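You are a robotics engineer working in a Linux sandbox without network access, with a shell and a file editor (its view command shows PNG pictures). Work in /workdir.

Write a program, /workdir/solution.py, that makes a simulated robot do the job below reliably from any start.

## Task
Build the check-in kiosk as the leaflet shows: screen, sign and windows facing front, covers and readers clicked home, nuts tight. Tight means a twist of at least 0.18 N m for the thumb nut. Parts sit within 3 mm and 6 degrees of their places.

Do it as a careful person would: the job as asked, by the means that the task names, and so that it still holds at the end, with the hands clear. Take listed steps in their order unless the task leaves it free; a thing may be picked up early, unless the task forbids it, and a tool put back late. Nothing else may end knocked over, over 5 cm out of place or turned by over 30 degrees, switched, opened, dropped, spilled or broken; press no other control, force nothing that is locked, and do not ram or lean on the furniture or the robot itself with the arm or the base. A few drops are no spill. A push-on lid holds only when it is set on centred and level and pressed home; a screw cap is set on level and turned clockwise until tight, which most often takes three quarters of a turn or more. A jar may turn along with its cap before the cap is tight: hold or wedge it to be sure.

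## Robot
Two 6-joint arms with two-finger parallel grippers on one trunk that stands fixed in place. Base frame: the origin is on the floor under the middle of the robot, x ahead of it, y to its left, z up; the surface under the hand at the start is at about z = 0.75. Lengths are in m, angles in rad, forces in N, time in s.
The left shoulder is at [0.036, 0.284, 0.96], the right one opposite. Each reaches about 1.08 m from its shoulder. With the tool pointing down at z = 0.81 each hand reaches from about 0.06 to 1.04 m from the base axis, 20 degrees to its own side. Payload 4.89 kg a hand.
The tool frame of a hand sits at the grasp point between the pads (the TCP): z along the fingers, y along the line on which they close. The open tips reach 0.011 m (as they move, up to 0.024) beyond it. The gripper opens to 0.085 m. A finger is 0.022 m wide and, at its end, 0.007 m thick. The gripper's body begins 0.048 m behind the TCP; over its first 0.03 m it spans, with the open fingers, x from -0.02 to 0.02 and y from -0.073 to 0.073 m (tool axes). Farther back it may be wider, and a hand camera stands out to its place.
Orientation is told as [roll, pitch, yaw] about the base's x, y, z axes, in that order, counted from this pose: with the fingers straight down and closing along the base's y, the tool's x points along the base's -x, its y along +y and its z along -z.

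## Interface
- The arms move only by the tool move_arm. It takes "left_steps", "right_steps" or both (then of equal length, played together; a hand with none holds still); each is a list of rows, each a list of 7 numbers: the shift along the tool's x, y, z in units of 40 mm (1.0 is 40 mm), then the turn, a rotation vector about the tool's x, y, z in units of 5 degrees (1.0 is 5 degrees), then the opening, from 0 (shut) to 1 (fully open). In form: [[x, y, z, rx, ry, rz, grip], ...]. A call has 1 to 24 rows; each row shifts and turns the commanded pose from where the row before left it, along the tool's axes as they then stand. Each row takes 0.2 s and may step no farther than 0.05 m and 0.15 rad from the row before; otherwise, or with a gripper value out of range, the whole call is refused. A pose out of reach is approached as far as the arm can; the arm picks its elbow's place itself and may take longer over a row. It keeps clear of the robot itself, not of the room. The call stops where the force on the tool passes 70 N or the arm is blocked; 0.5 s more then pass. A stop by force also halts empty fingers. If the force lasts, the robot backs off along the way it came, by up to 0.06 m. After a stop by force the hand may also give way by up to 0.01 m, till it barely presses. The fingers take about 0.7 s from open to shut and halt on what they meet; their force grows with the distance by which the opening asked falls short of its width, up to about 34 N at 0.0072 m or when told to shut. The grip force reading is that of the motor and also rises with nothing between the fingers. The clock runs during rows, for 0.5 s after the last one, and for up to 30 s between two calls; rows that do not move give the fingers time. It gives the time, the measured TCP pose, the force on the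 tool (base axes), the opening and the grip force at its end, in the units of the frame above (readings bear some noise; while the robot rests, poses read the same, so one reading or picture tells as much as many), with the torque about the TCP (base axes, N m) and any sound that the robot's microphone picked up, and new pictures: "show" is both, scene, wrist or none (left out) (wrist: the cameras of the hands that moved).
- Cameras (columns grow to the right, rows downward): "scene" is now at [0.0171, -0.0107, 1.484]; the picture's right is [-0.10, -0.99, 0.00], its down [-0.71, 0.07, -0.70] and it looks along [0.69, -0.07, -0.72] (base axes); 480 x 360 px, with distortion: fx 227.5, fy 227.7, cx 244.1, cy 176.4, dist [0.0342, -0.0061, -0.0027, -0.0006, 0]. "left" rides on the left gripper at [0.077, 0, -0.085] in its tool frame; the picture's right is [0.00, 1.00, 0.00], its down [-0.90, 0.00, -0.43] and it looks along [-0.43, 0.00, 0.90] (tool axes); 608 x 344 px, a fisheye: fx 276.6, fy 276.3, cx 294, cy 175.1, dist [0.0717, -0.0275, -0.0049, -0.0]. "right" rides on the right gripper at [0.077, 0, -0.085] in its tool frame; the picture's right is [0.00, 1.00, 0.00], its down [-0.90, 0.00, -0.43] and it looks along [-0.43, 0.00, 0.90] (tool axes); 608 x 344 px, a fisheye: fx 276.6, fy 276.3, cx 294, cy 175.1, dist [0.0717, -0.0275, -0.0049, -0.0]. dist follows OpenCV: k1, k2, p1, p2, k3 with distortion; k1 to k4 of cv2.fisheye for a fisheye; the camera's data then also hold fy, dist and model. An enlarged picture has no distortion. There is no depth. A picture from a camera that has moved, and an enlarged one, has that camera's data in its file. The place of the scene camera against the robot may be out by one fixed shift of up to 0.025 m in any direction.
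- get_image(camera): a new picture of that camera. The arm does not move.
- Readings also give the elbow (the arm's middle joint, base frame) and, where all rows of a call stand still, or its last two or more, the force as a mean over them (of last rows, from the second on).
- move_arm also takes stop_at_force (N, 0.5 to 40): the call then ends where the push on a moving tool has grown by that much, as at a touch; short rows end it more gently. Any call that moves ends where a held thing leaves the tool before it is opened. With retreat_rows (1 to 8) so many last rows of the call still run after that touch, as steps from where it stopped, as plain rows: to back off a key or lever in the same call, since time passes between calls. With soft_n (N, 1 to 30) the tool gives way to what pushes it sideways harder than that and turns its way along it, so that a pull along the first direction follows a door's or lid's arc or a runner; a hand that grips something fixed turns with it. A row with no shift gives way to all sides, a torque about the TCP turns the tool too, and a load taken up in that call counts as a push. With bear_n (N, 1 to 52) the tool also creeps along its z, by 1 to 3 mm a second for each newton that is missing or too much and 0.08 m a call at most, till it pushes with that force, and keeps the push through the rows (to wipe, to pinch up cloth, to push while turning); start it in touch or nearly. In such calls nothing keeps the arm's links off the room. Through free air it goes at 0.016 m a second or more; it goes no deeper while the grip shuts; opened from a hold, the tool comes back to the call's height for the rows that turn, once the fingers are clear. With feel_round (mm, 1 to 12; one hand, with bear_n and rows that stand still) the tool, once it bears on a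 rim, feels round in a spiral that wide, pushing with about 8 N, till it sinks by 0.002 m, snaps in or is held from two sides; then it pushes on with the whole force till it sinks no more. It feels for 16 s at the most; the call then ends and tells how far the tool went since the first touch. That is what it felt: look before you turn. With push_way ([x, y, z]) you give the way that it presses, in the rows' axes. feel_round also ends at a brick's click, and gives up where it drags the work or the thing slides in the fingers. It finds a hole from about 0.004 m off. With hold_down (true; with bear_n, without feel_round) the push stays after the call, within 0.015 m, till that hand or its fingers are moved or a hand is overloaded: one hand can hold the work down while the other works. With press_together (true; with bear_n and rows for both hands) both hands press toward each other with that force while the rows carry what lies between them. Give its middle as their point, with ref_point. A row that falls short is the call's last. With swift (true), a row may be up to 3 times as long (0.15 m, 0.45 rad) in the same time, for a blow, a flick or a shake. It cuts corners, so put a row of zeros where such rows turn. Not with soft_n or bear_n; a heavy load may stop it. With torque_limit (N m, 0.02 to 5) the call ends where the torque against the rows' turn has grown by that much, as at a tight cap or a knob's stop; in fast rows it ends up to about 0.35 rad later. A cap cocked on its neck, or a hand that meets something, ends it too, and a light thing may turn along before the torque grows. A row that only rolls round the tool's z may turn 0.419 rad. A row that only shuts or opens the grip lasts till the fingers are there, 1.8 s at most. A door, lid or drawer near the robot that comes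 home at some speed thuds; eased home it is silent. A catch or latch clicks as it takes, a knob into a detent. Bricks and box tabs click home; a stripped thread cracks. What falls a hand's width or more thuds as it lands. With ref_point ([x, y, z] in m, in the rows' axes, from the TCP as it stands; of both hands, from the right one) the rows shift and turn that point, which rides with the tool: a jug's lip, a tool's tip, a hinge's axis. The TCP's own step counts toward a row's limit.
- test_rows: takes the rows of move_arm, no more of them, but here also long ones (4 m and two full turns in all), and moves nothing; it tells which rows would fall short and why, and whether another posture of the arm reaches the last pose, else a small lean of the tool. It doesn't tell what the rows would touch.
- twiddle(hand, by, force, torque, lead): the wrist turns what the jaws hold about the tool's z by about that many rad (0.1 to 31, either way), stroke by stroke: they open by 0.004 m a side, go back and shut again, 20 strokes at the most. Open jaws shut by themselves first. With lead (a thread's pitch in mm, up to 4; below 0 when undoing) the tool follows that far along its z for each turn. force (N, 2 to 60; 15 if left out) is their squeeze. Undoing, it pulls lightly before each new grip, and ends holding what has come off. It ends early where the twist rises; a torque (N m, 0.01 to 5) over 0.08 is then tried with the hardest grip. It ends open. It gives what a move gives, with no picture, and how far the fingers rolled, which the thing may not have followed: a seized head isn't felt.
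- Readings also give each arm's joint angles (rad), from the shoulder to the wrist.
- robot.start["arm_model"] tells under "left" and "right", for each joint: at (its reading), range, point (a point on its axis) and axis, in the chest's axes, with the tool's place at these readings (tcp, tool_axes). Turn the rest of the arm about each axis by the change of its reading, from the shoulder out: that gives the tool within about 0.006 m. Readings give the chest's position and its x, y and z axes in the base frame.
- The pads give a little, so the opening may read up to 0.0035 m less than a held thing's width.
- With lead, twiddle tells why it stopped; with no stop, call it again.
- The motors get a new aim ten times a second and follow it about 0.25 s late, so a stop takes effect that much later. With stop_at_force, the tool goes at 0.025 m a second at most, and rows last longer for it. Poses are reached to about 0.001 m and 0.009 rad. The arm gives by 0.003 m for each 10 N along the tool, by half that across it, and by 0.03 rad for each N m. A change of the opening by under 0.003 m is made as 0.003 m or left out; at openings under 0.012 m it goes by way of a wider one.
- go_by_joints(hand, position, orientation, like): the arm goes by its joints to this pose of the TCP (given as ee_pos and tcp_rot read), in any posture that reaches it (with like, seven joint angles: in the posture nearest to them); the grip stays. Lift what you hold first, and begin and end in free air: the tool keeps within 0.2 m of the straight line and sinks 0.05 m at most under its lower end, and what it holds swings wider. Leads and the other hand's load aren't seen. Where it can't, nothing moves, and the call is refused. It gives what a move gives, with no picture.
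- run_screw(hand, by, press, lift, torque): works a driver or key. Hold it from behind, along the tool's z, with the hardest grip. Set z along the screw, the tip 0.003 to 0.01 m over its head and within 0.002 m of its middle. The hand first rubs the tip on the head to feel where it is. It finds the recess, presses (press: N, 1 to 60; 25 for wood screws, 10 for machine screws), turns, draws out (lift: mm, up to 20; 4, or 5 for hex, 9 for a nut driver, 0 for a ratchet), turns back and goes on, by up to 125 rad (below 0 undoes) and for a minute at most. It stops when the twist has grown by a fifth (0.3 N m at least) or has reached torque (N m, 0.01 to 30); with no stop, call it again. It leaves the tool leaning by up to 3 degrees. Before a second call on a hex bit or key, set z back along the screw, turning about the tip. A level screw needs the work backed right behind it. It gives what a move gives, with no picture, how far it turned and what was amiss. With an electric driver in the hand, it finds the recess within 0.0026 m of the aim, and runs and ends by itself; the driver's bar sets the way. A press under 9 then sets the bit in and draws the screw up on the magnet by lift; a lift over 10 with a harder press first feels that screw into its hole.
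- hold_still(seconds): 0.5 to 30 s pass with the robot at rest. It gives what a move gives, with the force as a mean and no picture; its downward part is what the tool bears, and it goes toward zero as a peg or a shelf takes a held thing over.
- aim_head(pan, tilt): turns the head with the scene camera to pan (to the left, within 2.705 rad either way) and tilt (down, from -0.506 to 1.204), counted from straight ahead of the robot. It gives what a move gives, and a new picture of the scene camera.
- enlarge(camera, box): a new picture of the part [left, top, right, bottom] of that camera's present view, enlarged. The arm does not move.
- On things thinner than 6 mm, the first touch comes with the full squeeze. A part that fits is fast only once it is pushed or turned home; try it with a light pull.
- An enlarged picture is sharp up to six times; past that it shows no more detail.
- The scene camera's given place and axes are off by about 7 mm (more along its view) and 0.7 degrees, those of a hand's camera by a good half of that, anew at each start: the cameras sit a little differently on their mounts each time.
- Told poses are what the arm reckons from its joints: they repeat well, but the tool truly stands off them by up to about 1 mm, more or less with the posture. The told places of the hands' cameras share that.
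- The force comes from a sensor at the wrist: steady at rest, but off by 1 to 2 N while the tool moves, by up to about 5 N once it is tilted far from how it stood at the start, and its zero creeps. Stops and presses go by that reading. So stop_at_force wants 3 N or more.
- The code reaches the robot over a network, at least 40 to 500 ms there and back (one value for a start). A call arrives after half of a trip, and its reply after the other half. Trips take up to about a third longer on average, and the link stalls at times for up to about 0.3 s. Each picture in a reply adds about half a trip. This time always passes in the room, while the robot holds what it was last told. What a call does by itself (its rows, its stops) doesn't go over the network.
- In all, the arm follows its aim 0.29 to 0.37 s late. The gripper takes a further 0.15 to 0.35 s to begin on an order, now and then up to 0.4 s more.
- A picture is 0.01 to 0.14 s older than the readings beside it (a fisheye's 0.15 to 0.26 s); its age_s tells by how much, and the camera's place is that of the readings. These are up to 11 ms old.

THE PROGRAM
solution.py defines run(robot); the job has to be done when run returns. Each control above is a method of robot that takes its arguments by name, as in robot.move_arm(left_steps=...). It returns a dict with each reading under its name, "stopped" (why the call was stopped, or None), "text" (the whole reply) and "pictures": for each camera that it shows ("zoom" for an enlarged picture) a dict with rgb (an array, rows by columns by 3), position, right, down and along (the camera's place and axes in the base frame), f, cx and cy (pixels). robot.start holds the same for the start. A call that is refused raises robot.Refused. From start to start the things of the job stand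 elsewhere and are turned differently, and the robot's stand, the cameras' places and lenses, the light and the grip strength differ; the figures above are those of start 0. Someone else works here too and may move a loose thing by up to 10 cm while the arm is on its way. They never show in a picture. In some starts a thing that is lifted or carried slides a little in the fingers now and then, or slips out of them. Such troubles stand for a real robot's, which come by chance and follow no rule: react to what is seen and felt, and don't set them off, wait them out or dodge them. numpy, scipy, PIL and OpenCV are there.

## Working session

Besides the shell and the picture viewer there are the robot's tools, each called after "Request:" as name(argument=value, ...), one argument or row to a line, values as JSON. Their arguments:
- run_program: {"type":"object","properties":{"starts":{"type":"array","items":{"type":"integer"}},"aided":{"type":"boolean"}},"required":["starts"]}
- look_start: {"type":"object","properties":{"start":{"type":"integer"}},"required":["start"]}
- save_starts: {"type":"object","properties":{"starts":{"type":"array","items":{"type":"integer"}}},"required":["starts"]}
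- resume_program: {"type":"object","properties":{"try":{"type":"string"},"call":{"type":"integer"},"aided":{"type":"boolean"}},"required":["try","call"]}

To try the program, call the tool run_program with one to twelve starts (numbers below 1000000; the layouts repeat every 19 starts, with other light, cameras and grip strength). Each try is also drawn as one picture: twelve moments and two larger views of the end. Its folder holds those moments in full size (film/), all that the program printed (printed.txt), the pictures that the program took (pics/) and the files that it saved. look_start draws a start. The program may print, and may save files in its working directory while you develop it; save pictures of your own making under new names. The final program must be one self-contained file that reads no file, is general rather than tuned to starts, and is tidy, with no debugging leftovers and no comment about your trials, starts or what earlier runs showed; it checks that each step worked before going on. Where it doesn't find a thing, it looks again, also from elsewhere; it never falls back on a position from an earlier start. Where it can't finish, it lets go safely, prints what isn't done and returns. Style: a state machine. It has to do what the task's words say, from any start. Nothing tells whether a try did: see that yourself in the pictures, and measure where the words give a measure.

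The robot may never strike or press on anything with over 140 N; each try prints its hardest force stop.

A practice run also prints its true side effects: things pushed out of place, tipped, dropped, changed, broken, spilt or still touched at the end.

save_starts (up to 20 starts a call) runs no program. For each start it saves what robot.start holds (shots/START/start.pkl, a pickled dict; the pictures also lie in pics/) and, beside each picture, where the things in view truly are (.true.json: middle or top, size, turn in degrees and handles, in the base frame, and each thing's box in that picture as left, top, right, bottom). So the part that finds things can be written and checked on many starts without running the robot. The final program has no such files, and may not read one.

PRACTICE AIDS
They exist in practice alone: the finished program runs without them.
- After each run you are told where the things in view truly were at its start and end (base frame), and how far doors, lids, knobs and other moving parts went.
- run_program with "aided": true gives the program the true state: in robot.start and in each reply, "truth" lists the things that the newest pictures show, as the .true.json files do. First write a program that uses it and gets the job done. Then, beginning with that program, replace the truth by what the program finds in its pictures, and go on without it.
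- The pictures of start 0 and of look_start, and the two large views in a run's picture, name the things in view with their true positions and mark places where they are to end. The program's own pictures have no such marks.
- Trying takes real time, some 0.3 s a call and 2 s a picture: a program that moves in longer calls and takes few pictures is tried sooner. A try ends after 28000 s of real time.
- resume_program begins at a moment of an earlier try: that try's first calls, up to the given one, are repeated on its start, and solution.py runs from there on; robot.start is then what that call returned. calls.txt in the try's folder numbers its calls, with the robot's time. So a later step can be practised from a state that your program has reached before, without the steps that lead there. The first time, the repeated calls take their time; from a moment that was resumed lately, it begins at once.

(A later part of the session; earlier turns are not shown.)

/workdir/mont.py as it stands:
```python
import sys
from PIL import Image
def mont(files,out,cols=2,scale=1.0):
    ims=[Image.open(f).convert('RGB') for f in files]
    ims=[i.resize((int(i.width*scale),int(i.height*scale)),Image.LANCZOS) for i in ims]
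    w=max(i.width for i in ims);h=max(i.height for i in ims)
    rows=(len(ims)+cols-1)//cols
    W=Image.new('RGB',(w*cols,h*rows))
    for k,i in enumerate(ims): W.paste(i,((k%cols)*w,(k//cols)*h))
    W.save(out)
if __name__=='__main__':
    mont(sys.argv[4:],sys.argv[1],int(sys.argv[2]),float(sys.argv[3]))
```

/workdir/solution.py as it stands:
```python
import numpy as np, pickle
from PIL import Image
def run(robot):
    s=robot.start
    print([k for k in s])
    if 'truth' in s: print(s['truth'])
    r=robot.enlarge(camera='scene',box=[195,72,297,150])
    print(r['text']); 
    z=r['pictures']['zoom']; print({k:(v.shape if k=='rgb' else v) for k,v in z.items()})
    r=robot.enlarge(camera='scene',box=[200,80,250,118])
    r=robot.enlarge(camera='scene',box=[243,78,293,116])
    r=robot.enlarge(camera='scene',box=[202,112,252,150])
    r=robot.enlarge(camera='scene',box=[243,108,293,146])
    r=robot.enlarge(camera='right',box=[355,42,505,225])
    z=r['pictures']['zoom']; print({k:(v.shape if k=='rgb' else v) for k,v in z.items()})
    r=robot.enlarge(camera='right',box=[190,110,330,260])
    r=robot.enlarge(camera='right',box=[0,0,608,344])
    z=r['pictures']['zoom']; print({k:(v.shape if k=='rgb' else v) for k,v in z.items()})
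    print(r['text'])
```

View /workdir/v/a.png

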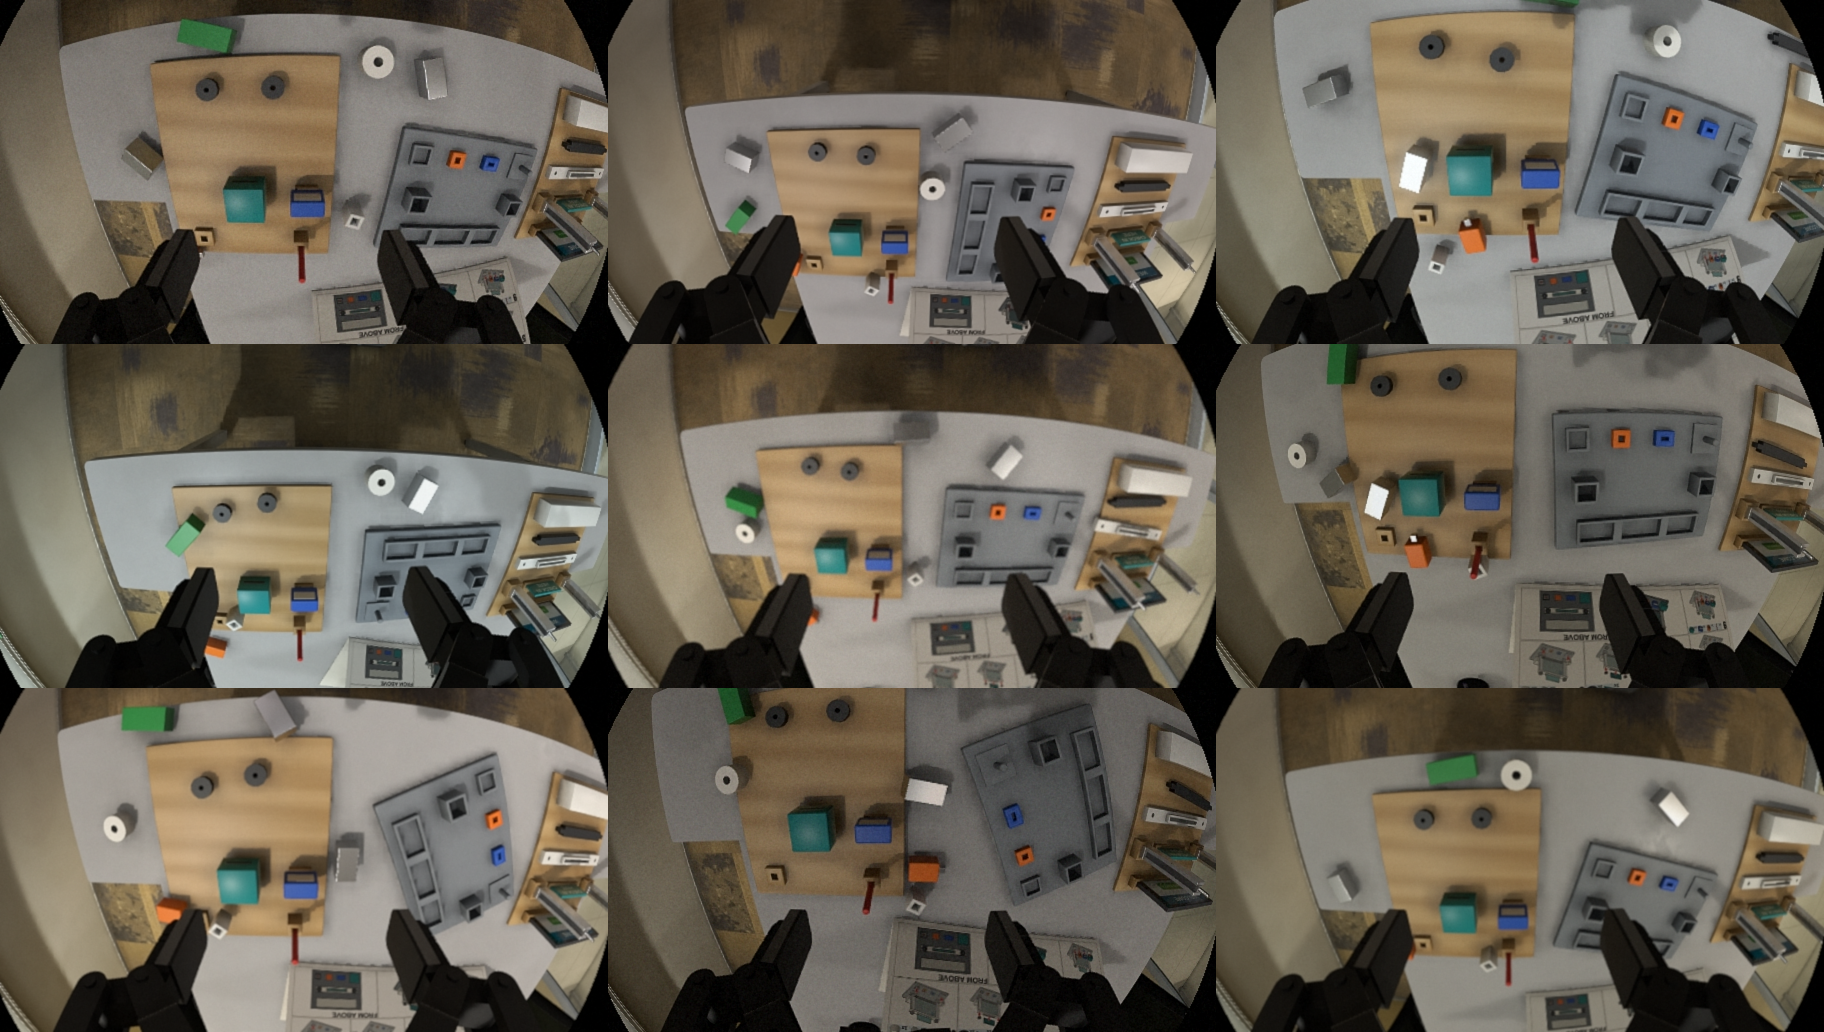

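View /workdir/v/b.png

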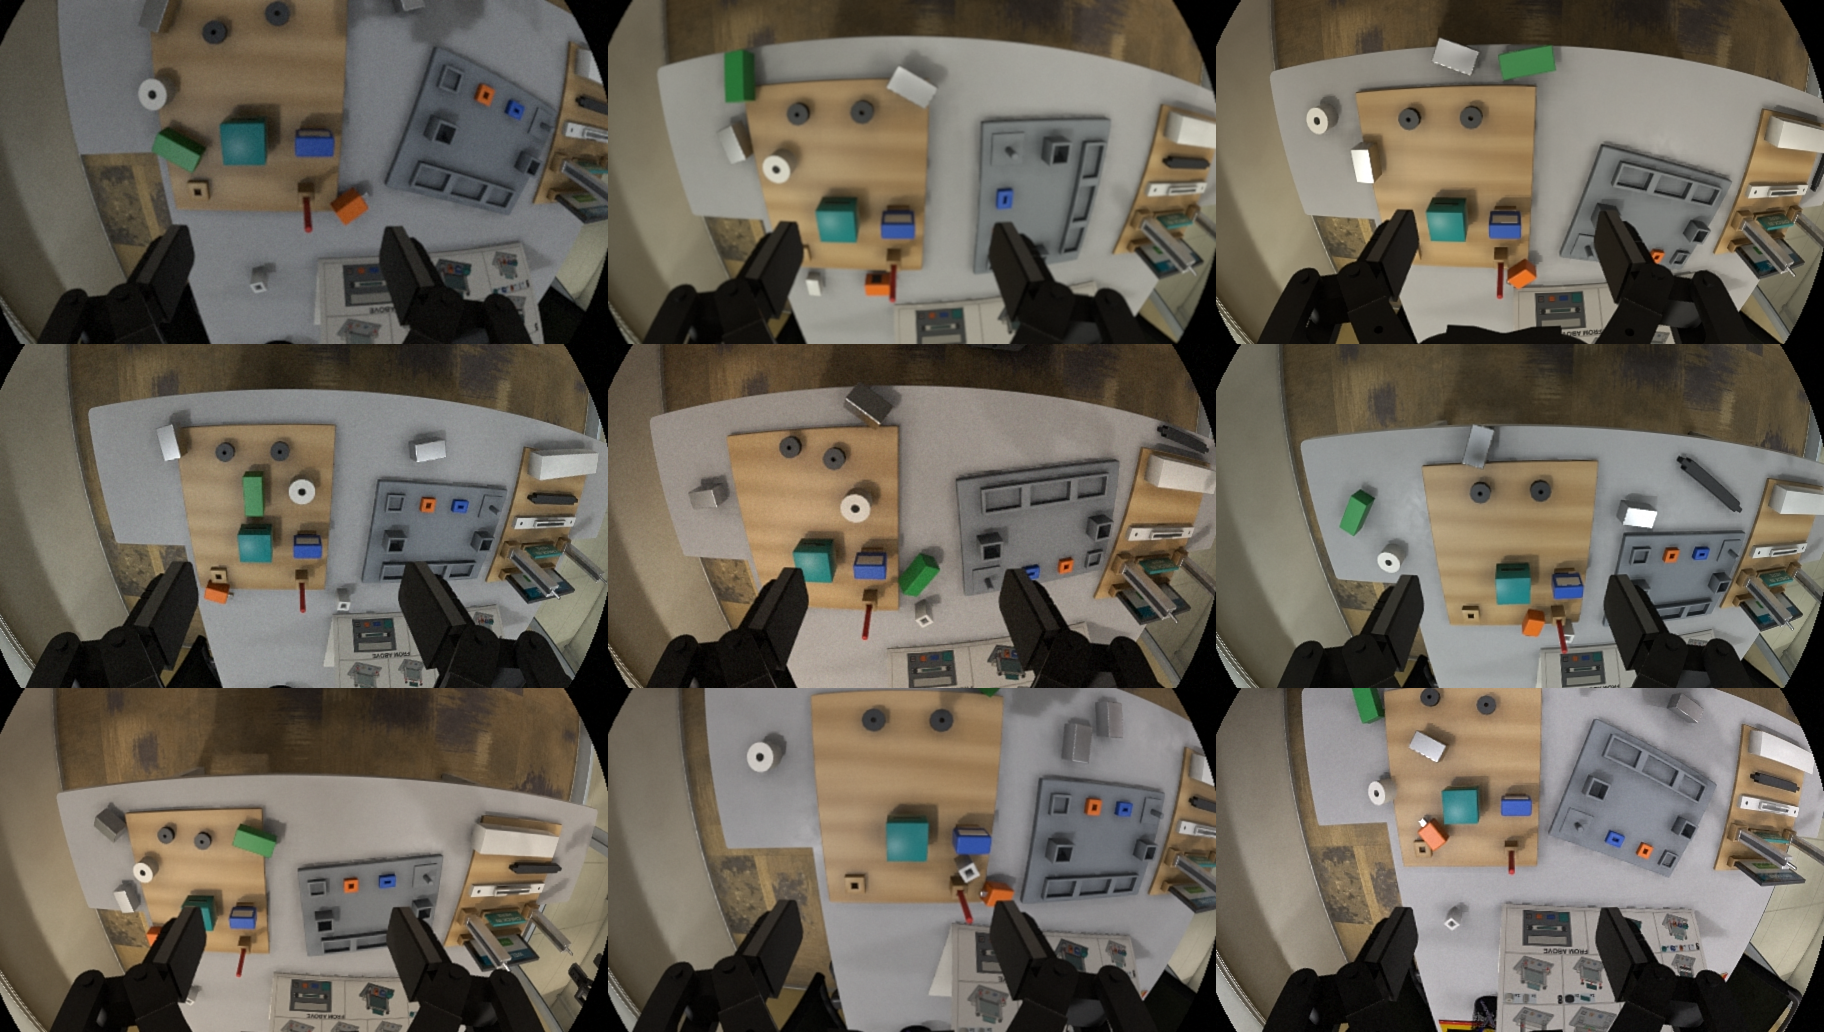

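```bash
mkdir -p /workdir/dev; cd /workdir
cat > dev/exp_lib.py <<'E'
import numpy as np, cv2, time, pickle, os
from scipy.spatial.transform import Rotation as Rot
X,Y,Z=np.eye(3)
R0=np.diag([-1.,1,-1])
def rv(v): return Rot.from_rotvec(v).as_matrix()
def lg(R): return Rot.from_matrix(R).as_rotvec()
def unit(v): return np.asarray(v,float)/np.linalg.norm(v)
def pose(p,R=np.eye(3)):
    T=np.eye(4);T[:3,:3]=R;T[:3,3]=p;return T
inv=np.linalg.inv
def down(yaw): return rv(Z*yaw)@R0
def campose(p):
    R=np.array([p['right'],p['down'],p['along']]).T
    u,_,vt=np.linalg.svd(R)
    return pose(p['position'],u@vt)
def ik(side,T):
    p=T[:3,3].copy();x=T[:3,0].copy();z=T[:3,2].copy()
    if side=='left':
        p[1]*=-1;x[1]*=-1;z[1]*=-1
    W=p-0.242*z-np.array([0.06,-0.42,0.96])
    r=np.hypot(W[0],W[1])
    q1=np.arctan2(W[1],W[0])-np.arcsin(0.134/r)
    f=np.array([np.cos(q1),np.sin(q1),0]);e=np.cross(Z,f)
    n=unit(np.cross(z,e));P=W-0.1*n
    d=np.hypot(P@f,P[2])
    return d,np.arctan2(-x@np.cross(z,n),-x@n)
class Hand:
    def __init__(s,robot,side):
        s.robot=robot;s.side=side;s.read(robot.start);s.cmd=s.T.copy();s.grip=1.0
        p=robot.start['pictures'][side];s.lens=p
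        s.mount=inv(s.T)@campose(p)
    def read(s,r):
        s.r=r
        s.T=pose(r[s.side+'_ee_pos'],Rot.from_euler('xyz',r[s.side+'_tcp_rot']).as_matrix()@R0)
        s.q=r[s.side+'_joint angles'];s.F=np.array(r[s.side+'_ft_force']);s.M=np.array(r[s.side+'_moment']);s.w=r[s.side+'_grip_width']
    def line(s,A,B,step=0.045,turn=0.14):
        za,zb=A[:3,2],B[:3,2]
        c=np.cross(za,zb);sw=c/max(np.linalg.norm(c),1e-9)*np.arctan2(np.linalg.norm(c),za@zb)
        tw=lg((rv(sw)@A[:3,:3]).T@B[:3,:3])[2]
        sg=-1 if s.side=='left' else 1
        want=sg*(ik(s.side,B)[1]-ik(s.side,A)[1])
        tw+=2*np.pi*np.round((want-tw)/(2*np.pi))
        n=int(max(1,np.ceil(np.linalg.norm(B[:3,3]-A[:3,3])/step),np.ceil((np.linalg.norm(sw)+abs(tw))/turn)))
        return [pose(A[:3,3]+(B[:3,3]-A[:3,3])*k/n,rv(sw*k/n)@A[:3,:3]@rv(Z*tw*k/n)) for k in range(1,n+1)]
    def rows(s,path,grip):
        out=[];A=s.cmd
        for B in path:
            D=inv(A)@B;out.append([*(D[:3,3]/0.04),*(np.degrees(lg(D[:3,:3]))/5),grip]);A=B
        return [[float(v) for v in r] for r in out]
    def play(s,path,grip=None,**k):
        if grip is not None:s.grip=grip
        for i in range(0,len(path),24):
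            r=s.robot.move_arm(**{s.side+'_steps':s.rows(path[i:i+24],s.grip)},**k)
            s.cmd=path[i:i+24][-1].copy();s.read(r)
            if r['stopped']: break
        return r
    def go(s,*Ts,grip=None,step=0.045,rest=1,**k):
        path=[];A=s.cmd
        for T in Ts: path+=s.line(A,T,step);A=T
        return s.play(path+[A]*rest,grip,**k)
    def err(s):
        return np.round(1000*(s.T[:3,3]-s.cmd[:3,3]),2),np.round(np.degrees(lg(s.T[:3,:3]@s.cmd[:3,:3].T)),2)
    def pix(s,P):
        C=inv(s.T@s.mount);c=np.atleast_2d(P)@C[:3,:3].T+C[:3,3]
        r=np.hypot(c[:,0],c[:,1])+1e-9;t=np.arctan2(r,c[:,2]);k=s.lens['dist']
        d=t*(1+k[0]*t**2+k[1]*t**4+k[2]*t**6+k[3]*t**8)
        return np.c_[s.lens['cx']+s.lens['f']*d*c[:,0]/r,s.lens['cy']+s.lens['fy']*d*c[:,1]/r]
    def zoom(s,P,rad):
        P=np.array(P,float)
        uv=s.pix(P)[0];d=np.linalg.norm(P-(s.T@s.mount)[:3,3]);h=s.lens['f']*np.arctan(rad/d)
        box=[int(max(0,uv[0]-h)),int(max(0,uv[1]-h)),int(min(608,uv[0]+h)),int(min(344,uv[1]+h))]
        r=s.robot.enlarge(camera=s.side,box=box);p=r['pictures']['zoom'];s.read(r)
        p['tool']=s.T.copy();p['side']=s.side;p['w']=s.w;p['box']=box;p['q']=s.q;p['truth']=r.get('truth')
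        return p
    def aim(s,P,dist,yaw,tilt,up=0.12):
        """camera looks at P along a ray that leans by tilt from straight down"""
        ray=s.mount[:3,:3]@np.array([0,-np.sin(up),np.cos(up)])
        a=np.arctan2(-ray[0],ray[2])
        R=down(yaw)@rv(Y*(a-tilt))
        return pose(np.array(P)-R@(ray*dist+s.mount[:3,3]),R)
E
cat > dev/e1.py <<'E'
def run(robot):
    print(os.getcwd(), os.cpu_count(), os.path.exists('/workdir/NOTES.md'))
    R=Hand(robot,'right');L=Hand(robot,'left')
    print(np.round(R.mount,4));print(np.round(L.mount,4))
    pics=[]
    t0=time.time()
    L.go(pose([0.45,0.5,1.1],down(0)))
    print('L',L.err(),time.time()-t0,L.r['t'],L.r['text'])
    B=np.array([0.702,0.069,0.77])
    for yaw,tilt,d in [(0,0,.3),(0,.5,.3),(0.8,.7,.3),(1.57,.2,.3),(1.57,.7,.3),(-0.8,.7,.3),(-1.57,.1,.3),(-1.57,.6,.3),(-2.3,.3,.3)]:
        T=R.aim(B,d,yaw,tilt)
        t0=time.time();ts=R.r['t']
        if ik('right',T)[0]>0.81: print('skip',yaw,tilt);continue
        r=R.go(T)
        t1=time.time()
        p=R.zoom(B,0.15);pics.append(p)
        print(yaw,tilt,np.round(T[:3,3],3),np.round(ik('right',T),3),R.q,R.err(),r['stopped'],'real %.1f sim %.1f pic %.1f'%(t1-t0,r['t']-ts,time.time()-t1),R.F)
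    pickle.dump(pics,open('pics.pkl','wb'))
E
cat dev/exp_lib.py dev/e1.py > solution.py
```

```text
(no output)
```

Request:
run_program(
  starts=[1],
)

```text
start 1: the program crashed; ended at 5 s after 3 calls; force stops 0; side effects: none; picture: runs/003_start1/film.png
truly, at the start (base frame, m): kiosk base middle [0.702, 0.069, 0.772], turned -95.0 degrees; ballast block middle [0.523, -0.026, 0.765], turned 16.0 degrees; ballast block middle [0.632, -0.41, 0.769], turned 46.0 degrees; power pack middle [0.478, -0.299, 0.765], turned 73.0 degrees; frame post middle [0.715, 0.458, 0.845], turned -90.0 degrees; frame post middle [0.715, 0.266, 0.845], turned -90.0 degrees; tablet sill middle [0.6, 0.362, 0.767], turned -90.0 degrees; check-in tablet middle [0.78, 0.362, 0.811], turned -90.0 degrees; frame rail middle [0.653, 0.362, 0.769], turned -90.0 degrees; header sign middle [0.715, 0.362, 0.782], turned -90.0 degrees; label roll middle [0.51, -0.101, 0.764], turned -46.0 degrees; stylus holder middle [0.72, -0.113, 0.77], turned -18.0 degrees; stylus middle [0.767, -0.187, 0.806], turned -90.0 degrees; ballast cover middle [0.535, 0.362, 0.777], turned -90.0 degrees; thumb nut middle [0.543, -0.222, 0.766], turned -90.0 degrees; thumb nut middle [0.543, -0.302, 0.766], turned -90.0 degrees
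truly, at the end (base frame, m): kiosk base middle [0.702, 0.069, 0.772], turned -95.0 degrees; ballast block middle [0.523, -0.026, 0.765], turned 16.0 degrees; ballast block middle [0.632, -0.41, 0.769], turned 46.0 degrees; power pack middle [0.478, -0.299, 0.765], turned 73.0 degrees; frame post middle [0.715, 0.458, 0.845], turned -90.0 degrees; frame post middle [0.715, 0.266, 0.845], turned -90.0 degrees; tablet sill middle [0.6, 0.362, 0.767], turned -90.0 degrees; check-in tablet middle [0.78, 0.362, 0.811], turned -90.0 degrees; frame rail middle [0.653, 0.362, 0.769], turned -90.0 degrees; header sign middle [0.715, 0.362, 0.782], turned -90.0 degrees; label roll middle [0.51, -0.101, 0.764], turned -46.0 degrees; stylus holder middle [0.72, -0.113, 0.77], turned -18.0 degrees; stylus middle [0.767, -0.187, 0.806], turned -90.0 degrees; ballast cover middle [0.535, 0.362, 0.777], turned -90.0 degrees; thumb nut middle [0.543, -0.222, 0.766], turned -90.0 degrees; thumb nut middle [0.543, -0.302, 0.766], turned -90.0 degrees
/workdir/runs/003_start1 2 True
[[-1.000e-03 -9.017e-01 -4.323e-01  7.660e-02]
 [ 1.000e+00 -1.100e-03 -2.000e-04  7.000e-04]
 [-3.000e-04 -4.323e-01  9.017e-01 -8.380e-02]
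 [ 0.000e+00  0.000e+00  0.000e+00  1.000e+00]]
[[-6.000e-04 -9.022e-01 -4.313e-01  7.640e-02]
 [ 1.000e+00 -2.000e-04 -1.000e-03 -1.400e-03]
 [ 8.000e-04 -4.313e-01  9.022e-01 -8.300e-02]
 [ 0.000e+00  0.000e+00  0.000e+00  1.000e+00]]
L (array([ 0. , -0.3, -0.2]), array([-0.11, -0.11, -0.  ])) 0.3951277732849121 2.0 t: 2.0
left_ee_pos: [0.45, 0.4997, 1.0998]
left_tcp_rot: [-0.002, -0.002, 0.0]
left_ft_force: [0.3, 0.0, 0.1]
left_moment: [0.0, 0.04, 0.01]
left_grip_width: 0.085
left_grasp_force: 0.1
left_joint angles: [-0.546, -0.278, 0.0, 1.918, 1.641, 1.569, -0.546]
left_elbow: [-0.036, 0.353, 1.3691]
right_ee_pos: [0.5815, -0.1997, 1.0142]
right_tcp_rot: [0.0, 0.0, 0.0]
right_ft_force: [-0.6, 0.4, -0.5]
right_moment: [-0.05, -0.09, 0.01]
right_grip_width: 0.085
right_grasp_force: 0.0
right_joint angles: [0.161, 0.183, 0.0, 1.703, 1.887, 1.571, 0.161]
right_elbow: [0.135, -0.401, 1.3781]
left joints allow a turn about the tool's z of: [2.443, -3.491]
chest position: [0.0001, -0.0, 0.9599]
chest axes: [[1.0, 0.0001, 0.0], [-0.0001, 1.0, 0.0], [0.0, 0.0, 1.0]]
head pan, tilt: [0.0, 0.85]
skip 0 0
Traceback (most recent call last):
  File "solution.py", line 96, in run
    p=R.zoom(B,0.15);pics.append(p)
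  File "solution.py", line 72, in zoom
    r=s.robot.enlarge(camera=s.side,box=box);p=r['pictures']['zoom'];s.read(r)
                                                                     ~~~~~~^^^
  File "solution.py", line 34, in read
    s.T=pose(r[s.side+'_ee_pos'],Rot.from_euler('xyz',r[s.side+'_tcp_rot']).as_matrix()@R0)
             ~^^^^^^^^^^^^^^^^^^
KeyError: 'right_ee_pos'
```

```bash
cd /workdir; ls runs; cat runs/*start1/printed.txt; ls runs/*start1
```

```text
002_start0
003_start1
/workdir/runs/003_start1 2 True
[[-1.000e-03 -9.017e-01 -4.323e-01  7.660e-02]
 [ 1.000e+00 -1.100e-03 -2.000e-04  7.000e-04]
 [-3.000e-04 -4.323e-01  9.017e-01 -8.380e-02]
 [ 0.000e+00  0.000e+00  0.000e+00  1.000e+00]]
[[-6.000e-04 -9.022e-01 -4.313e-01  7.640e-02]
 [ 1.000e+00 -2.000e-04 -1.000e-03 -1.400e-03]
 [ 8.000e-04 -4.313e-01  9.022e-01 -8.300e-02]
 [ 0.000e+00  0.000e+00  0.000e+00  1.000e+00]]
L (array([ 0. , -0.3, -0.2]), array([-0.11, -0.11, -0.  ])) 0.3951277732849121 2.0 t: 2.0
left_ee_pos: [0.45, 0.4997, 1.0998]
left_tcp_rot: [-0.002, -0.002, 0.0]
left_ft_force: [0.3, 0.0, 0.1]
left_moment: [0.0, 0.04, 0.01]
left_grip_width: 0.085
left_grasp_force: 0.1
left_joint angles: [-0.546, -0.278, 0.0, 1.918, 1.641, 1.569, -0.546]
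left_elbow: [-0.036, 0.353, 1.3691]
right_ee_pos: [0.5815, -0.1997, 1.0142]
right_tcp_rot: [0.0, 0.0, 0.0]
right_ft_force: [-0.6, 0.4, -0.5]
right_moment: [-0.05, -0.09, 0.01]
right_grip_width: 0.085
right_grasp_force: 0.0
right_joint angles: [0.161, 0.183, 0.0, 1.703, 1.887, 1.571, 0.161]
right_elbow: [0.135, -0.401, 1.3781]
left joints allow a turn about the tool's z of: [2.443, -3.491]
chest position: [0.0001, -0.0, 0.9599]
chest axes: [[1.0, 0.0001, 0.0], [-0.0001, 1.0, 0.0], [0.0, 0.0, 1.0]]
head pan, tilt: [0.0, 0.85]
skip 0 0
Traceback (most recent call last):
  File "solution.py", line 96, in run
    p=R.zoom(B,0.15);pics.append(p)
  File "solution.py", line 72, in zoom
    r=s.robot.enlarge(camera=s.side,box=box);p=r['pictures']['zoom'];s.read(r)
                                                                     ~~~~~~^^^
  File "solution.py", line 34, in read
    s.T=pose(r[s.side+'_ee_pos'],Rot.from_euler('xyz',r[s.side+'_tcp_rot']).as_matrix()@R0)
             ~^^^^^^^^^^^^^^^^^^
KeyError: 'right_ee_pos'
calls.txt
film
film.png
pics
printed.txt
solution.py
```

```bash
cd /workdir; sed -i "s/p=r\['pictures'\]\['zoom'\];s.read(r)/p=r['pictures']['zoom']/" dev/exp_lib.py
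cat > dev/e1.py <<'E'
def run(robot):
    R=Hand(robot,'right');L=Hand(robot,'left')
    pics=[]
    L.go(pose([0.45,0.55,1.1],down(0)))
    B=np.array([0.702,0.069,0.77])
    for yaw,tilt,d in [(0,.3,.3),(0,.7,.3),(0.8,.7,.3),(1.57,.2,.3),(1.57,.7,.3),(2.3,.6,.3),(-0.8,.7,.3),(-1.57,.5,.3),(-2.3,.2,.3),(-2.6,.3,.3)]:
        T=R.aim(B,d,yaw,tilt)
        t0=time.time();ts=R.r['t']
        if ik('right',T)[0]>0.81: print('skip',yaw,tilt);continue
        r=R.go(T)
        t1=time.time()
        p=R.zoom(B,0.15);pics.append(p)
        m=inv(R.T)@campose(p)
        print(yaw,tilt,np.round(T[:3,3],3),np.round(ik('right',T),3),R.q[6],R.err(),r['stopped'],'real %.1f sim %.1f pic %.1f'%(t1-t0,r['t']-ts,time.time()-t1),R.F,np.round(m[:3,3]*1000,1),np.round(np.degrees(lg(m[:3,:3]@R.mount[:3,:3].T)),2))
    pickle.dump(pics,open('pics.pkl','wb'))
E
cat dev/exp_lib.py dev/e1.py > solution.py
```

```text
(no output)
```

Request:
run_program(
  starts=[1],
)

```text
start 1: the program ran to its end; ended at 37 s after 22 calls; force stops 0; side effects: none; picture: runs/004_start1/film.png
truly, at the start (base frame, m): kiosk base middle [0.702, 0.069, 0.772], turned -95.0 degrees; ballast block middle [0.523, -0.026, 0.765], turned 16.0 degrees; ballast block middle [0.632, -0.41, 0.769], turned 46.0 degrees; power pack middle [0.478, -0.299, 0.765], turned 73.0 degrees; frame post middle [0.715, 0.458, 0.845], turned -90.0 degrees; frame post middle [0.715, 0.266, 0.845], turned -90.0 degrees; tablet sill middle [0.6, 0.362, 0.767], turned -90.0 degrees; check-in tablet middle [0.78, 0.362, 0.811], turned -90.0 degrees; frame rail middle [0.653, 0.362, 0.769], turned -90.0 degrees; header sign middle [0.715, 0.362, 0.782], turned -90.0 degrees; label roll middle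 [0.51, -0.101, 0.764], turned -46.0 degrees; stylus holder middle [0.72, -0.113, 0.77], turned -18.0 degrees; stylus middle [0.767, -0.187, 0.806], turned -90.0 degrees; ballast cover middle [0.535, 0.362, 0.777], turned -90.0 degrees; thumb nut middle [0.543, -0.222, 0.766], turned -90.0 degrees; thumb nut middle [0.543, -0.302, 0.766], turned -90.0 degrees
truly, at the end (base frame, m): kiosk base middle [0.702, 0.069, 0.772], turned -95.0 degrees; ballast block middle [0.523, -0.026, 0.765], turned 16.0 degrees; ballast block middle [0.632, -0.41, 0.769], turned 46.0 degrees; power pack middle [0.478, -0.299, 0.765], turned 73.0 degrees; frame post middle [0.715, 0.458, 0.845], turned -90.0 degrees; frame post middle [0.715, 0.266, 0.845], turned -90.0 degrees; tablet sill middle [0.6, 0.362, 0.767], turned -90.0 degrees; check-in tablet middle [0.78, 0.362, 0.811], turned -90.0 degrees; frame rail middle [0.653, 0.362, 0.769], turned -90.0 degrees; header sign middle [0.715, 0.362, 0.782], turned -90.0 degrees; label roll middle [0.51, -0.101, 0.764], turned -46.0 degrees; stylus holder middle [0.72, -0.113, 0.77], turned -18.0 degrees; stylus middle [0.767, -0.187, 0.806], turned -90.0 degrees; ballast cover middle [0.535, 0.362, 0.777], turned -90.0 degrees; thumb nut middle [0.543, -0.222, 0.766], turned -90.0 degrees; thumb nut middle [0.543, -0.302, 0.766], turned -90.0 degrees
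0 0.3 [0.688 0.068 0.971] [0.735 0.488] 0.49 (array([-0.45, -0.22, -0.16]), array([-0.17, -0.06, -0.11])) None real 0.5 sim 4.8 pic 0.7 [-0.5  0.1  0. ] [ 76.4   0.3 -83.9] [-0.03 -0.02 -0.03]
0 0.7 [0.611 0.068 0.949] [0.593 0.579] 0.581 (array([-0.  ,  0.28,  0.37]), array([ 0.21, -0.06, -0.03])) None real 0.4 sim 2.2 pic 0.5 [-0.4  0.3 -1.7] [ 76.8   0.7 -84. ] [ 0.15  0.06 -0.08]
0.8 0.7 [0.639 0.003 0.949] [ 0.552 -0.382] -0.379 (array([-0.32,  0.44,  0.47]), array([ 0.16, -0.16, -0.11])) None real 0.5 sim 3.3 pic 0.7 [-0.3  0.4 -1.8] [ 76.5   0.5 -83.6] [ 0.06  0.11 -0.06]
1.57 0.2 [0.703 0.075 0.971] [ 0.764 -1.043] -1.045 (array([ 0.01, -0.07,  0.11]), array([-0.11,  0.11,  0.16])) None real 0.6 sim 3.5 pic 0.5 [ 0.  -0.4  0.1] [ 76.2  -0.2 -84.1] [0.11 0.17 0.03]
1.57 0.7 [ 0.703 -0.022  0.949] [ 0.635 -1.292] -1.297 (array([0.59, 0.3 , 0.77]), array([0.17, 0.11, 0.27])) None real 0.4 sim 2.3 pic 0.7 [-0.1  0.4 -0.4] [ 76.4  -0.4 -83.6] [ 0.14  0.29 -0.05]
2.3 0.6 [0.751 0.015 0.958] [ 0.759 -1.992] -1.997 (array([0.33, 0.41, 0.34]), array([0.21, 0.19, 0.23])) None real 0.5 sim 3.2 pic 0.6 [0.7 0.6 0.7] [ 77.   -0.3 -83.7] [ 0.11  0.23 -0.01]
-0.8 0.7 [0.638 0.134 0.949] [0.725 1.502] 1.497 (array([0.77, 0.01, 0.77]), array([-0.08, -0.08,  0.29])) None real 1.5 sim 8.1 pic 0.6 [-0.9  0.2 -0.5] [ 77.4   0.6 -84. ] [-0.    0.06 -0.06]
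-1.57 0.5 [0.701 0.123 0.964] [0.799 2.161] 2.161 (array([ 0.33, -0.55,  0.89]), array([-0.17, -0.  ,  0.06])) None real 0.5 sim 3.2 pic 0.5 [-1.1  0.5  0.6] [ 77.9  -0.  -83.6] [-0.08  0.03 -0.11]
-2.3 0.2 [0.698 0.065 0.971] [0.702 2.771] 2.77 (array([ 0.35, -0.26,  0.51]), array([ 0.01, -0.16,  0.04])) None real 0.5 sim 3.2 pic 0.5 [-0.9  0.5 -1.2] [ 77.6  -0.7 -83.5] [-0.11  0.14 -0.16]
-2.6 0.3 [0.714 0.077 0.971] [0.747 3.086] 3.063 (array([ 1.26, -2.38, -0.06]), array([ 0.03, -0.05,  1.09])) None real 0.4 sim 2.4 pic 0.6 [-0.8  0.8  0.1] [ 77.4  -0.4 -84. ] [-0.03  0.25 -0.08]
```

```bash
cd /workdir; P=runs/004_start1/pics; ls $P | grep png | tr '\n' ' '; python3 mont.py v/a.png 3 1.0 $(ls $P/*zoom.png | head -6)
```

```text
000_left.png 000_right.png 000_scene.png 003_zoom.png 006_zoom.png 009_zoom.png 011_zoom.png 014_zoom.png 016_zoom.png 020_zoom.png 022_zoom.png 025_zoom.png 028_zoom.png 
```

View /workdir/v/a.png

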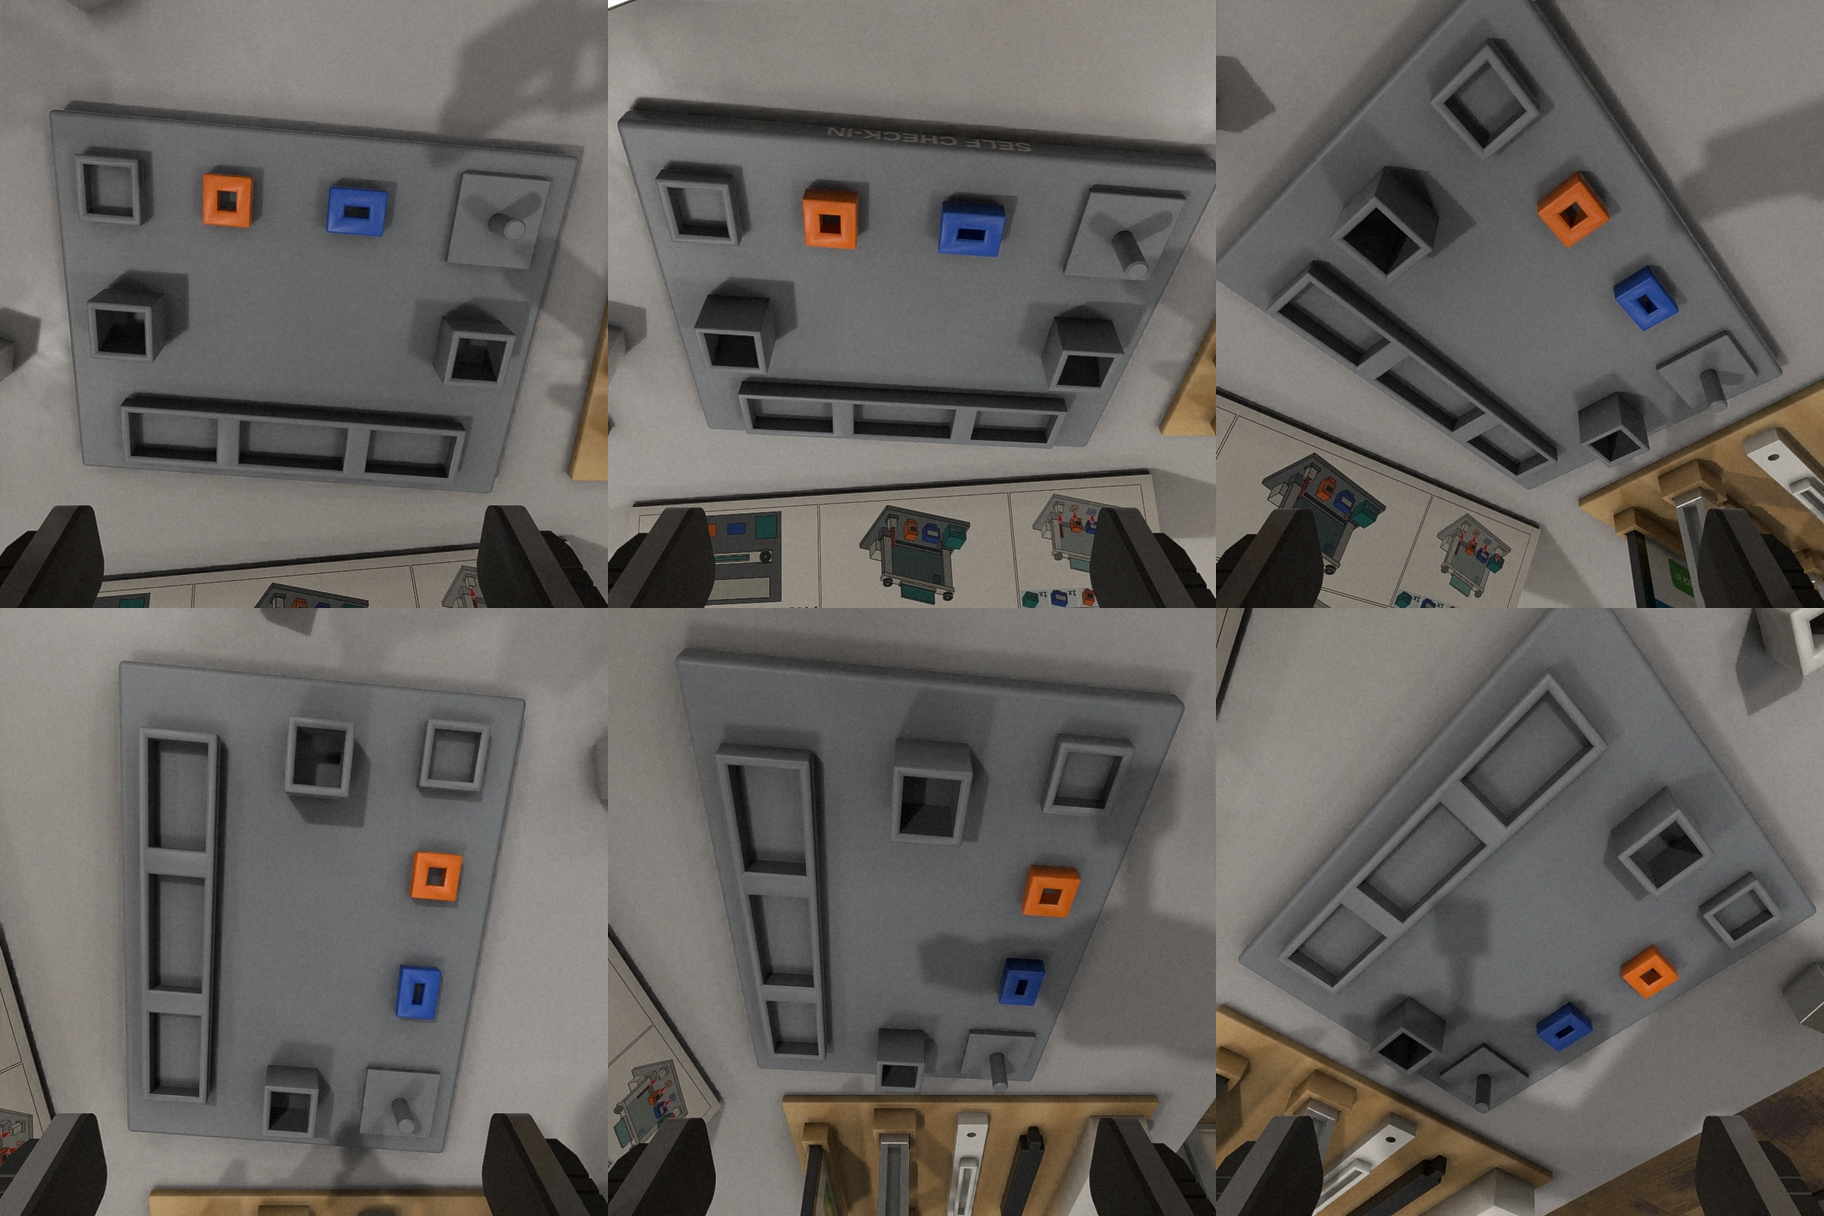

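```bash
cd /workdir; cat > dev/tools.py <<'E'
import sys; sys.path.insert(0,'/workdir/dev')
from exp_lib import *
def ortho(p,T,ex,ey,z,res=0.25,C=None,grid=10,gain=1.0):
    """picture of plane z (mm) of frame T over extents in mm"""
    C=campose(p) if C is None else C
    xs=np.arange(ex[0],ex[1],res);ys=np.arange(ey[1],ey[0],-res)
    gx,gy=np.meshgrid(xs,ys);P=np.stack([gx,gy,np.full_like(gx,z)],-1)/1000
    M=inv(C)@T;c=P@M[:3,:3].T+M[:3,3]
    u=p['cx']+p['f']*c[...,0]/c[...,2];v=p['cy']+p['f']*c[...,1]/c[...,2]
    im=cv2.remap(np.clip(p['rgb']*float(gain),0,255).astype(np.uint8),u.astype('f4'),v.astype('f4'),cv2.INTER_CUBIC)
    if grid:
        o=im.copy()
        for x in range(int(np.ceil(ex[0]/grid))*grid,int(ex[1]),grid):
            k=int((x-ex[0])/res);cv2.line(o,(k,0),(k,im.shape[0]),(255,255,0),1);cv2.putText(im,str(x),(k+1,10),0,.35,(255,255,0));cv2.putText(o,str(x),(k+1,10),0,.35,(255,255,0))
        for y in range(int(np.ceil(ey[0]/grid))*grid,int(ey[1]),grid):
            k=int((ey[1]-y)/res);cv2.line(o,(0,k),(im.shape[1],k),(255,255,0),1);cv2.putText(im,str(y),(0,k-1),0,.35,(255,255,0));cv2.putText(o,str(y),(0,k-1),0,.35,(255,255,0))
        im=cv2.addWeighted(im,.75,o,.25,0)
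    return im
def save(name,ims,cols=None):
    if not isinstance(ims,list): ims=[ims]
    cols=cols or len(ims);h=max(i.shape[0] for i in ims);w=max(i.shape[1] for i in ims)
    rows=-(-len(ims)//cols);W=np.zeros((h*rows,w*cols,3),np.uint8)
    for k,i in enumerate(ims):
        if i.ndim==2:i=np.dstack([i]*3)
        W[k//cols*h:k//cols*h+i.shape[0],k%cols*w:k%cols*w+i.shape[1]]=i
    cv2.imwrite('/workdir/v/'+name+'.png',W[...,::-1])
E
cat > dev/e2.py <<'E'
def run(robot):
    R=Hand(robot,'right');L=Hand(robot,'left')
    pics=[]
    def shots(H,tag,B,rad,views,extra=()):
        for yaw,tilt,d in views:
            T=H.aim(B,d,yaw,tilt)
            k=ik(H.side,T)
            if k[0]>0.81 or abs(k[1])>3: print('skip',tag,yaw,tilt);continue
            r=H.go(T,rest=4)
            if r['stopped']: print(r['stopped'])
            p=H.zoom(B,rad);p['tag']=tag;pics.append(p)
            for t,P,rr in extra:
                p=H.zoom(P,rr);p['tag']=t;pics.append(p)
    L.go(pose([0.45,0.55,1.1],down(0)))
    Tb=pose([0.702,0.069,0.75],rv(Z*np.radians(-95)))
    b=lambda x,y,z:(Tb@[x/1e3,y/1e3,z/1e3,1])[:3]
    ex=[('b_holder',b(100,-65,20),0.035),('b_orange',b(42,-65,20),0.03),('b_blue',b(-22,-65,20),0.03),('b_spin',b(-95,-65,20),0.045),('b_post',b(96,0,35),0.035),('b_tray',b(65,70,20),0.05)]
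    shots(R,'base',b(0,0,20),0.15,[(0,.3,.27),(0,.75,.27),(1.57,.1,.27),(1.57,.7,.27),(2.5,.55,.27),(-1.57,.45,.27),(-2.4,.2,.27)],ex)
    R.go(pose([0.6,-0.25,1.08],down(0)))
    ex=[('blue',[0.69,-0.195,0.79],0.04),('teal',[0.69,-0.28,0.78],0.05),('nut',[0.543,-0.222,0.77],0.025),('holder',[0.72,-0.113,0.77],0.035),('stylus',[0.767,-0.187,0.8],0.06)]
    shots(R,'rboard',[0.68,-0.25,0.77],0.2,[(0,.3,.3),(0,.8,.3),(1.2,.7,.3),(-1.2,.7,.3),(2.6,.4,.3),(-2.6,.4,.3)],ex)
    shots(R,'orange',[0.8,-0.36,0.77],0.07,[(0,.3,.22),(0,.8,.22),(1.2,.7,.22),(-1.2,.7,.22),(2.,.4,.22)])
    shots(R,'roll',[0.51,-0.101,0.77],0.035,[(0,.1,.22),(0,.8,.22),(1.6,.7,.22),(-1.6,.7,.22)],[('block',[0.523,-0.026,0.765],0.04)])
    R.go(pose([0.45,-0.5,1.1],down(0)))
    ex=[('post',[0.715,0.266,0.91],0.035),('postfoot',[0.715,0.266,0.78],0.04),('sill',[0.6,0.29,0.77],0.035),('rail',[0.653,0.3,0.77],0.05),('sign',[0.715,0.362,0.785],0.06)]
    shots(L,'lboard',[0.68,0.362,0.8],0.19,[(0,.25,.36),(0,.75,.38),(1.3,.55,.38),(-1.3,.6,.38),(-2.3,.45,.38),(2.2,.3,.38)],ex)
    L.go(pose([0.55,0.3,1.1],down(0)))
    shots(L,'lbase',b(0,0,20),0.15,[(0,.3,.27),(0,.75,.27),(-1.57,.1,.3),(-1.57,.7,.33),(-2.5,.55,.3),(1.57,.45,.27)])
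    L.go(pose([0.55,0.12,1.0],down(0)),grip=0.35,rest=5)
    for T in [pose([0.55,-0.2,1.02],down(np.pi/2)@rv(-Y*1.0)),pose([0.32,-0.1,1.02],down(np.pi/4)@rv(-Y*1.0))]:
        R.go(T,rest=3);p=R.zoom([0.55,0.12,1.08],0.16);p['tag']='hand';p['other']=L.T;pics.append(p)
    pickle.dump(pics,open('pics.pkl','wb'))
E
cat dev/exp_lib.py dev/e2.py > solution.py; python3 - <<'E'
import sys; sys.path.insert(0,'dev')
from tools import *
P=pickle.load(open('runs/004_start1/pics.pkl','rb'))
T=pose([0.702,0.069,0.75],rv(Z*np.radians(-95)))
save('a',[ortho(P[3],T,(-140,140),(-110,110),20,res=0.2,gain=1.5)])
E
```

```text
(no output)
```

Request:
run_program(
  starts=[1],
)

```text
start 1: the program ran to its end; ended at 269 s after 193 calls; force stops 0; side effects: none; picture: runs/005_start1/film.png
truly, at the start (base frame, m): kiosk base middle [0.702, 0.069, 0.772], turned -95.0 degrees; ballast block middle [0.523, -0.026, 0.765], turned 16.0 degrees; ballast block middle [0.632, -0.41, 0.769], turned 46.0 degrees; power pack middle [0.478, -0.299, 0.765], turned 73.0 degrees; frame post middle [0.715, 0.458, 0.845], turned -90.0 degrees; frame post middle [0.715, 0.266, 0.845], turned -90.0 degrees; tablet sill middle [0.6, 0.362, 0.767], turned -90.0 degrees; check-in tablet middle [0.78, 0.362, 0.811], turned -90.0 degrees; frame rail middle [0.653, 0.362, 0.769], turned -90.0 degrees; header sign middle [0.715, 0.362, 0.782], turned -90.0 degrees; label roll middle [0.51, -0.101, 0.764], turned -46.0 degrees; stylus holder middle [0.72, -0.113, 0.77], turned -18.0 degrees; stylus middle [0.767, -0.187, 0.806], turned -90.0 degrees; ballast cover middle [0.535, 0.362, 0.777], turned -90.0 degrees; thumb nut middle [0.543, -0.222, 0.766], turned -90.0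 degrees; thumb nut middle [0.543, -0.302, 0.766], turned -90.0 degrees
truly, at the end (base frame, m): kiosk base middle [0.702, 0.069, 0.772], turned -95.0 degrees; ballast block middle [0.523, -0.026, 0.765], turned 16.0 degrees; ballast block middle [0.632, -0.41, 0.769], turned 46.0 degrees; power pack middle [0.478, -0.299, 0.765], turned 73.0 degrees; frame post middle [0.715, 0.458, 0.845], turned -90.0 degrees; frame post middle [0.715, 0.266, 0.845], turned -90.0 degrees; tablet sill middle [0.6, 0.362, 0.767], turned -90.0 degrees; check-in tablet middle [0.78, 0.362, 0.811], turned -90.0 degrees; frame rail middle [0.653, 0.362, 0.769], turned -90.0 degrees; header sign middle [0.715, 0.362, 0.782], turned -90.0 degrees; label roll middle [0.51, -0.101, 0.764], turned -46.0 degrees; stylus holder middle [0.72, -0.113, 0.77], turned -18.0 degrees; stylus middle [0.767, -0.187, 0.806], turned -90.0 degrees; ballast cover middle [0.535, 0.362, 0.777], turned -90.0 degrees; thumb nut middle [0.543, -0.222, 0.766], turned -90.0 degrees; thumb nut middle [0.543, -0.302, 0.766], turned -90.0 degrees
```

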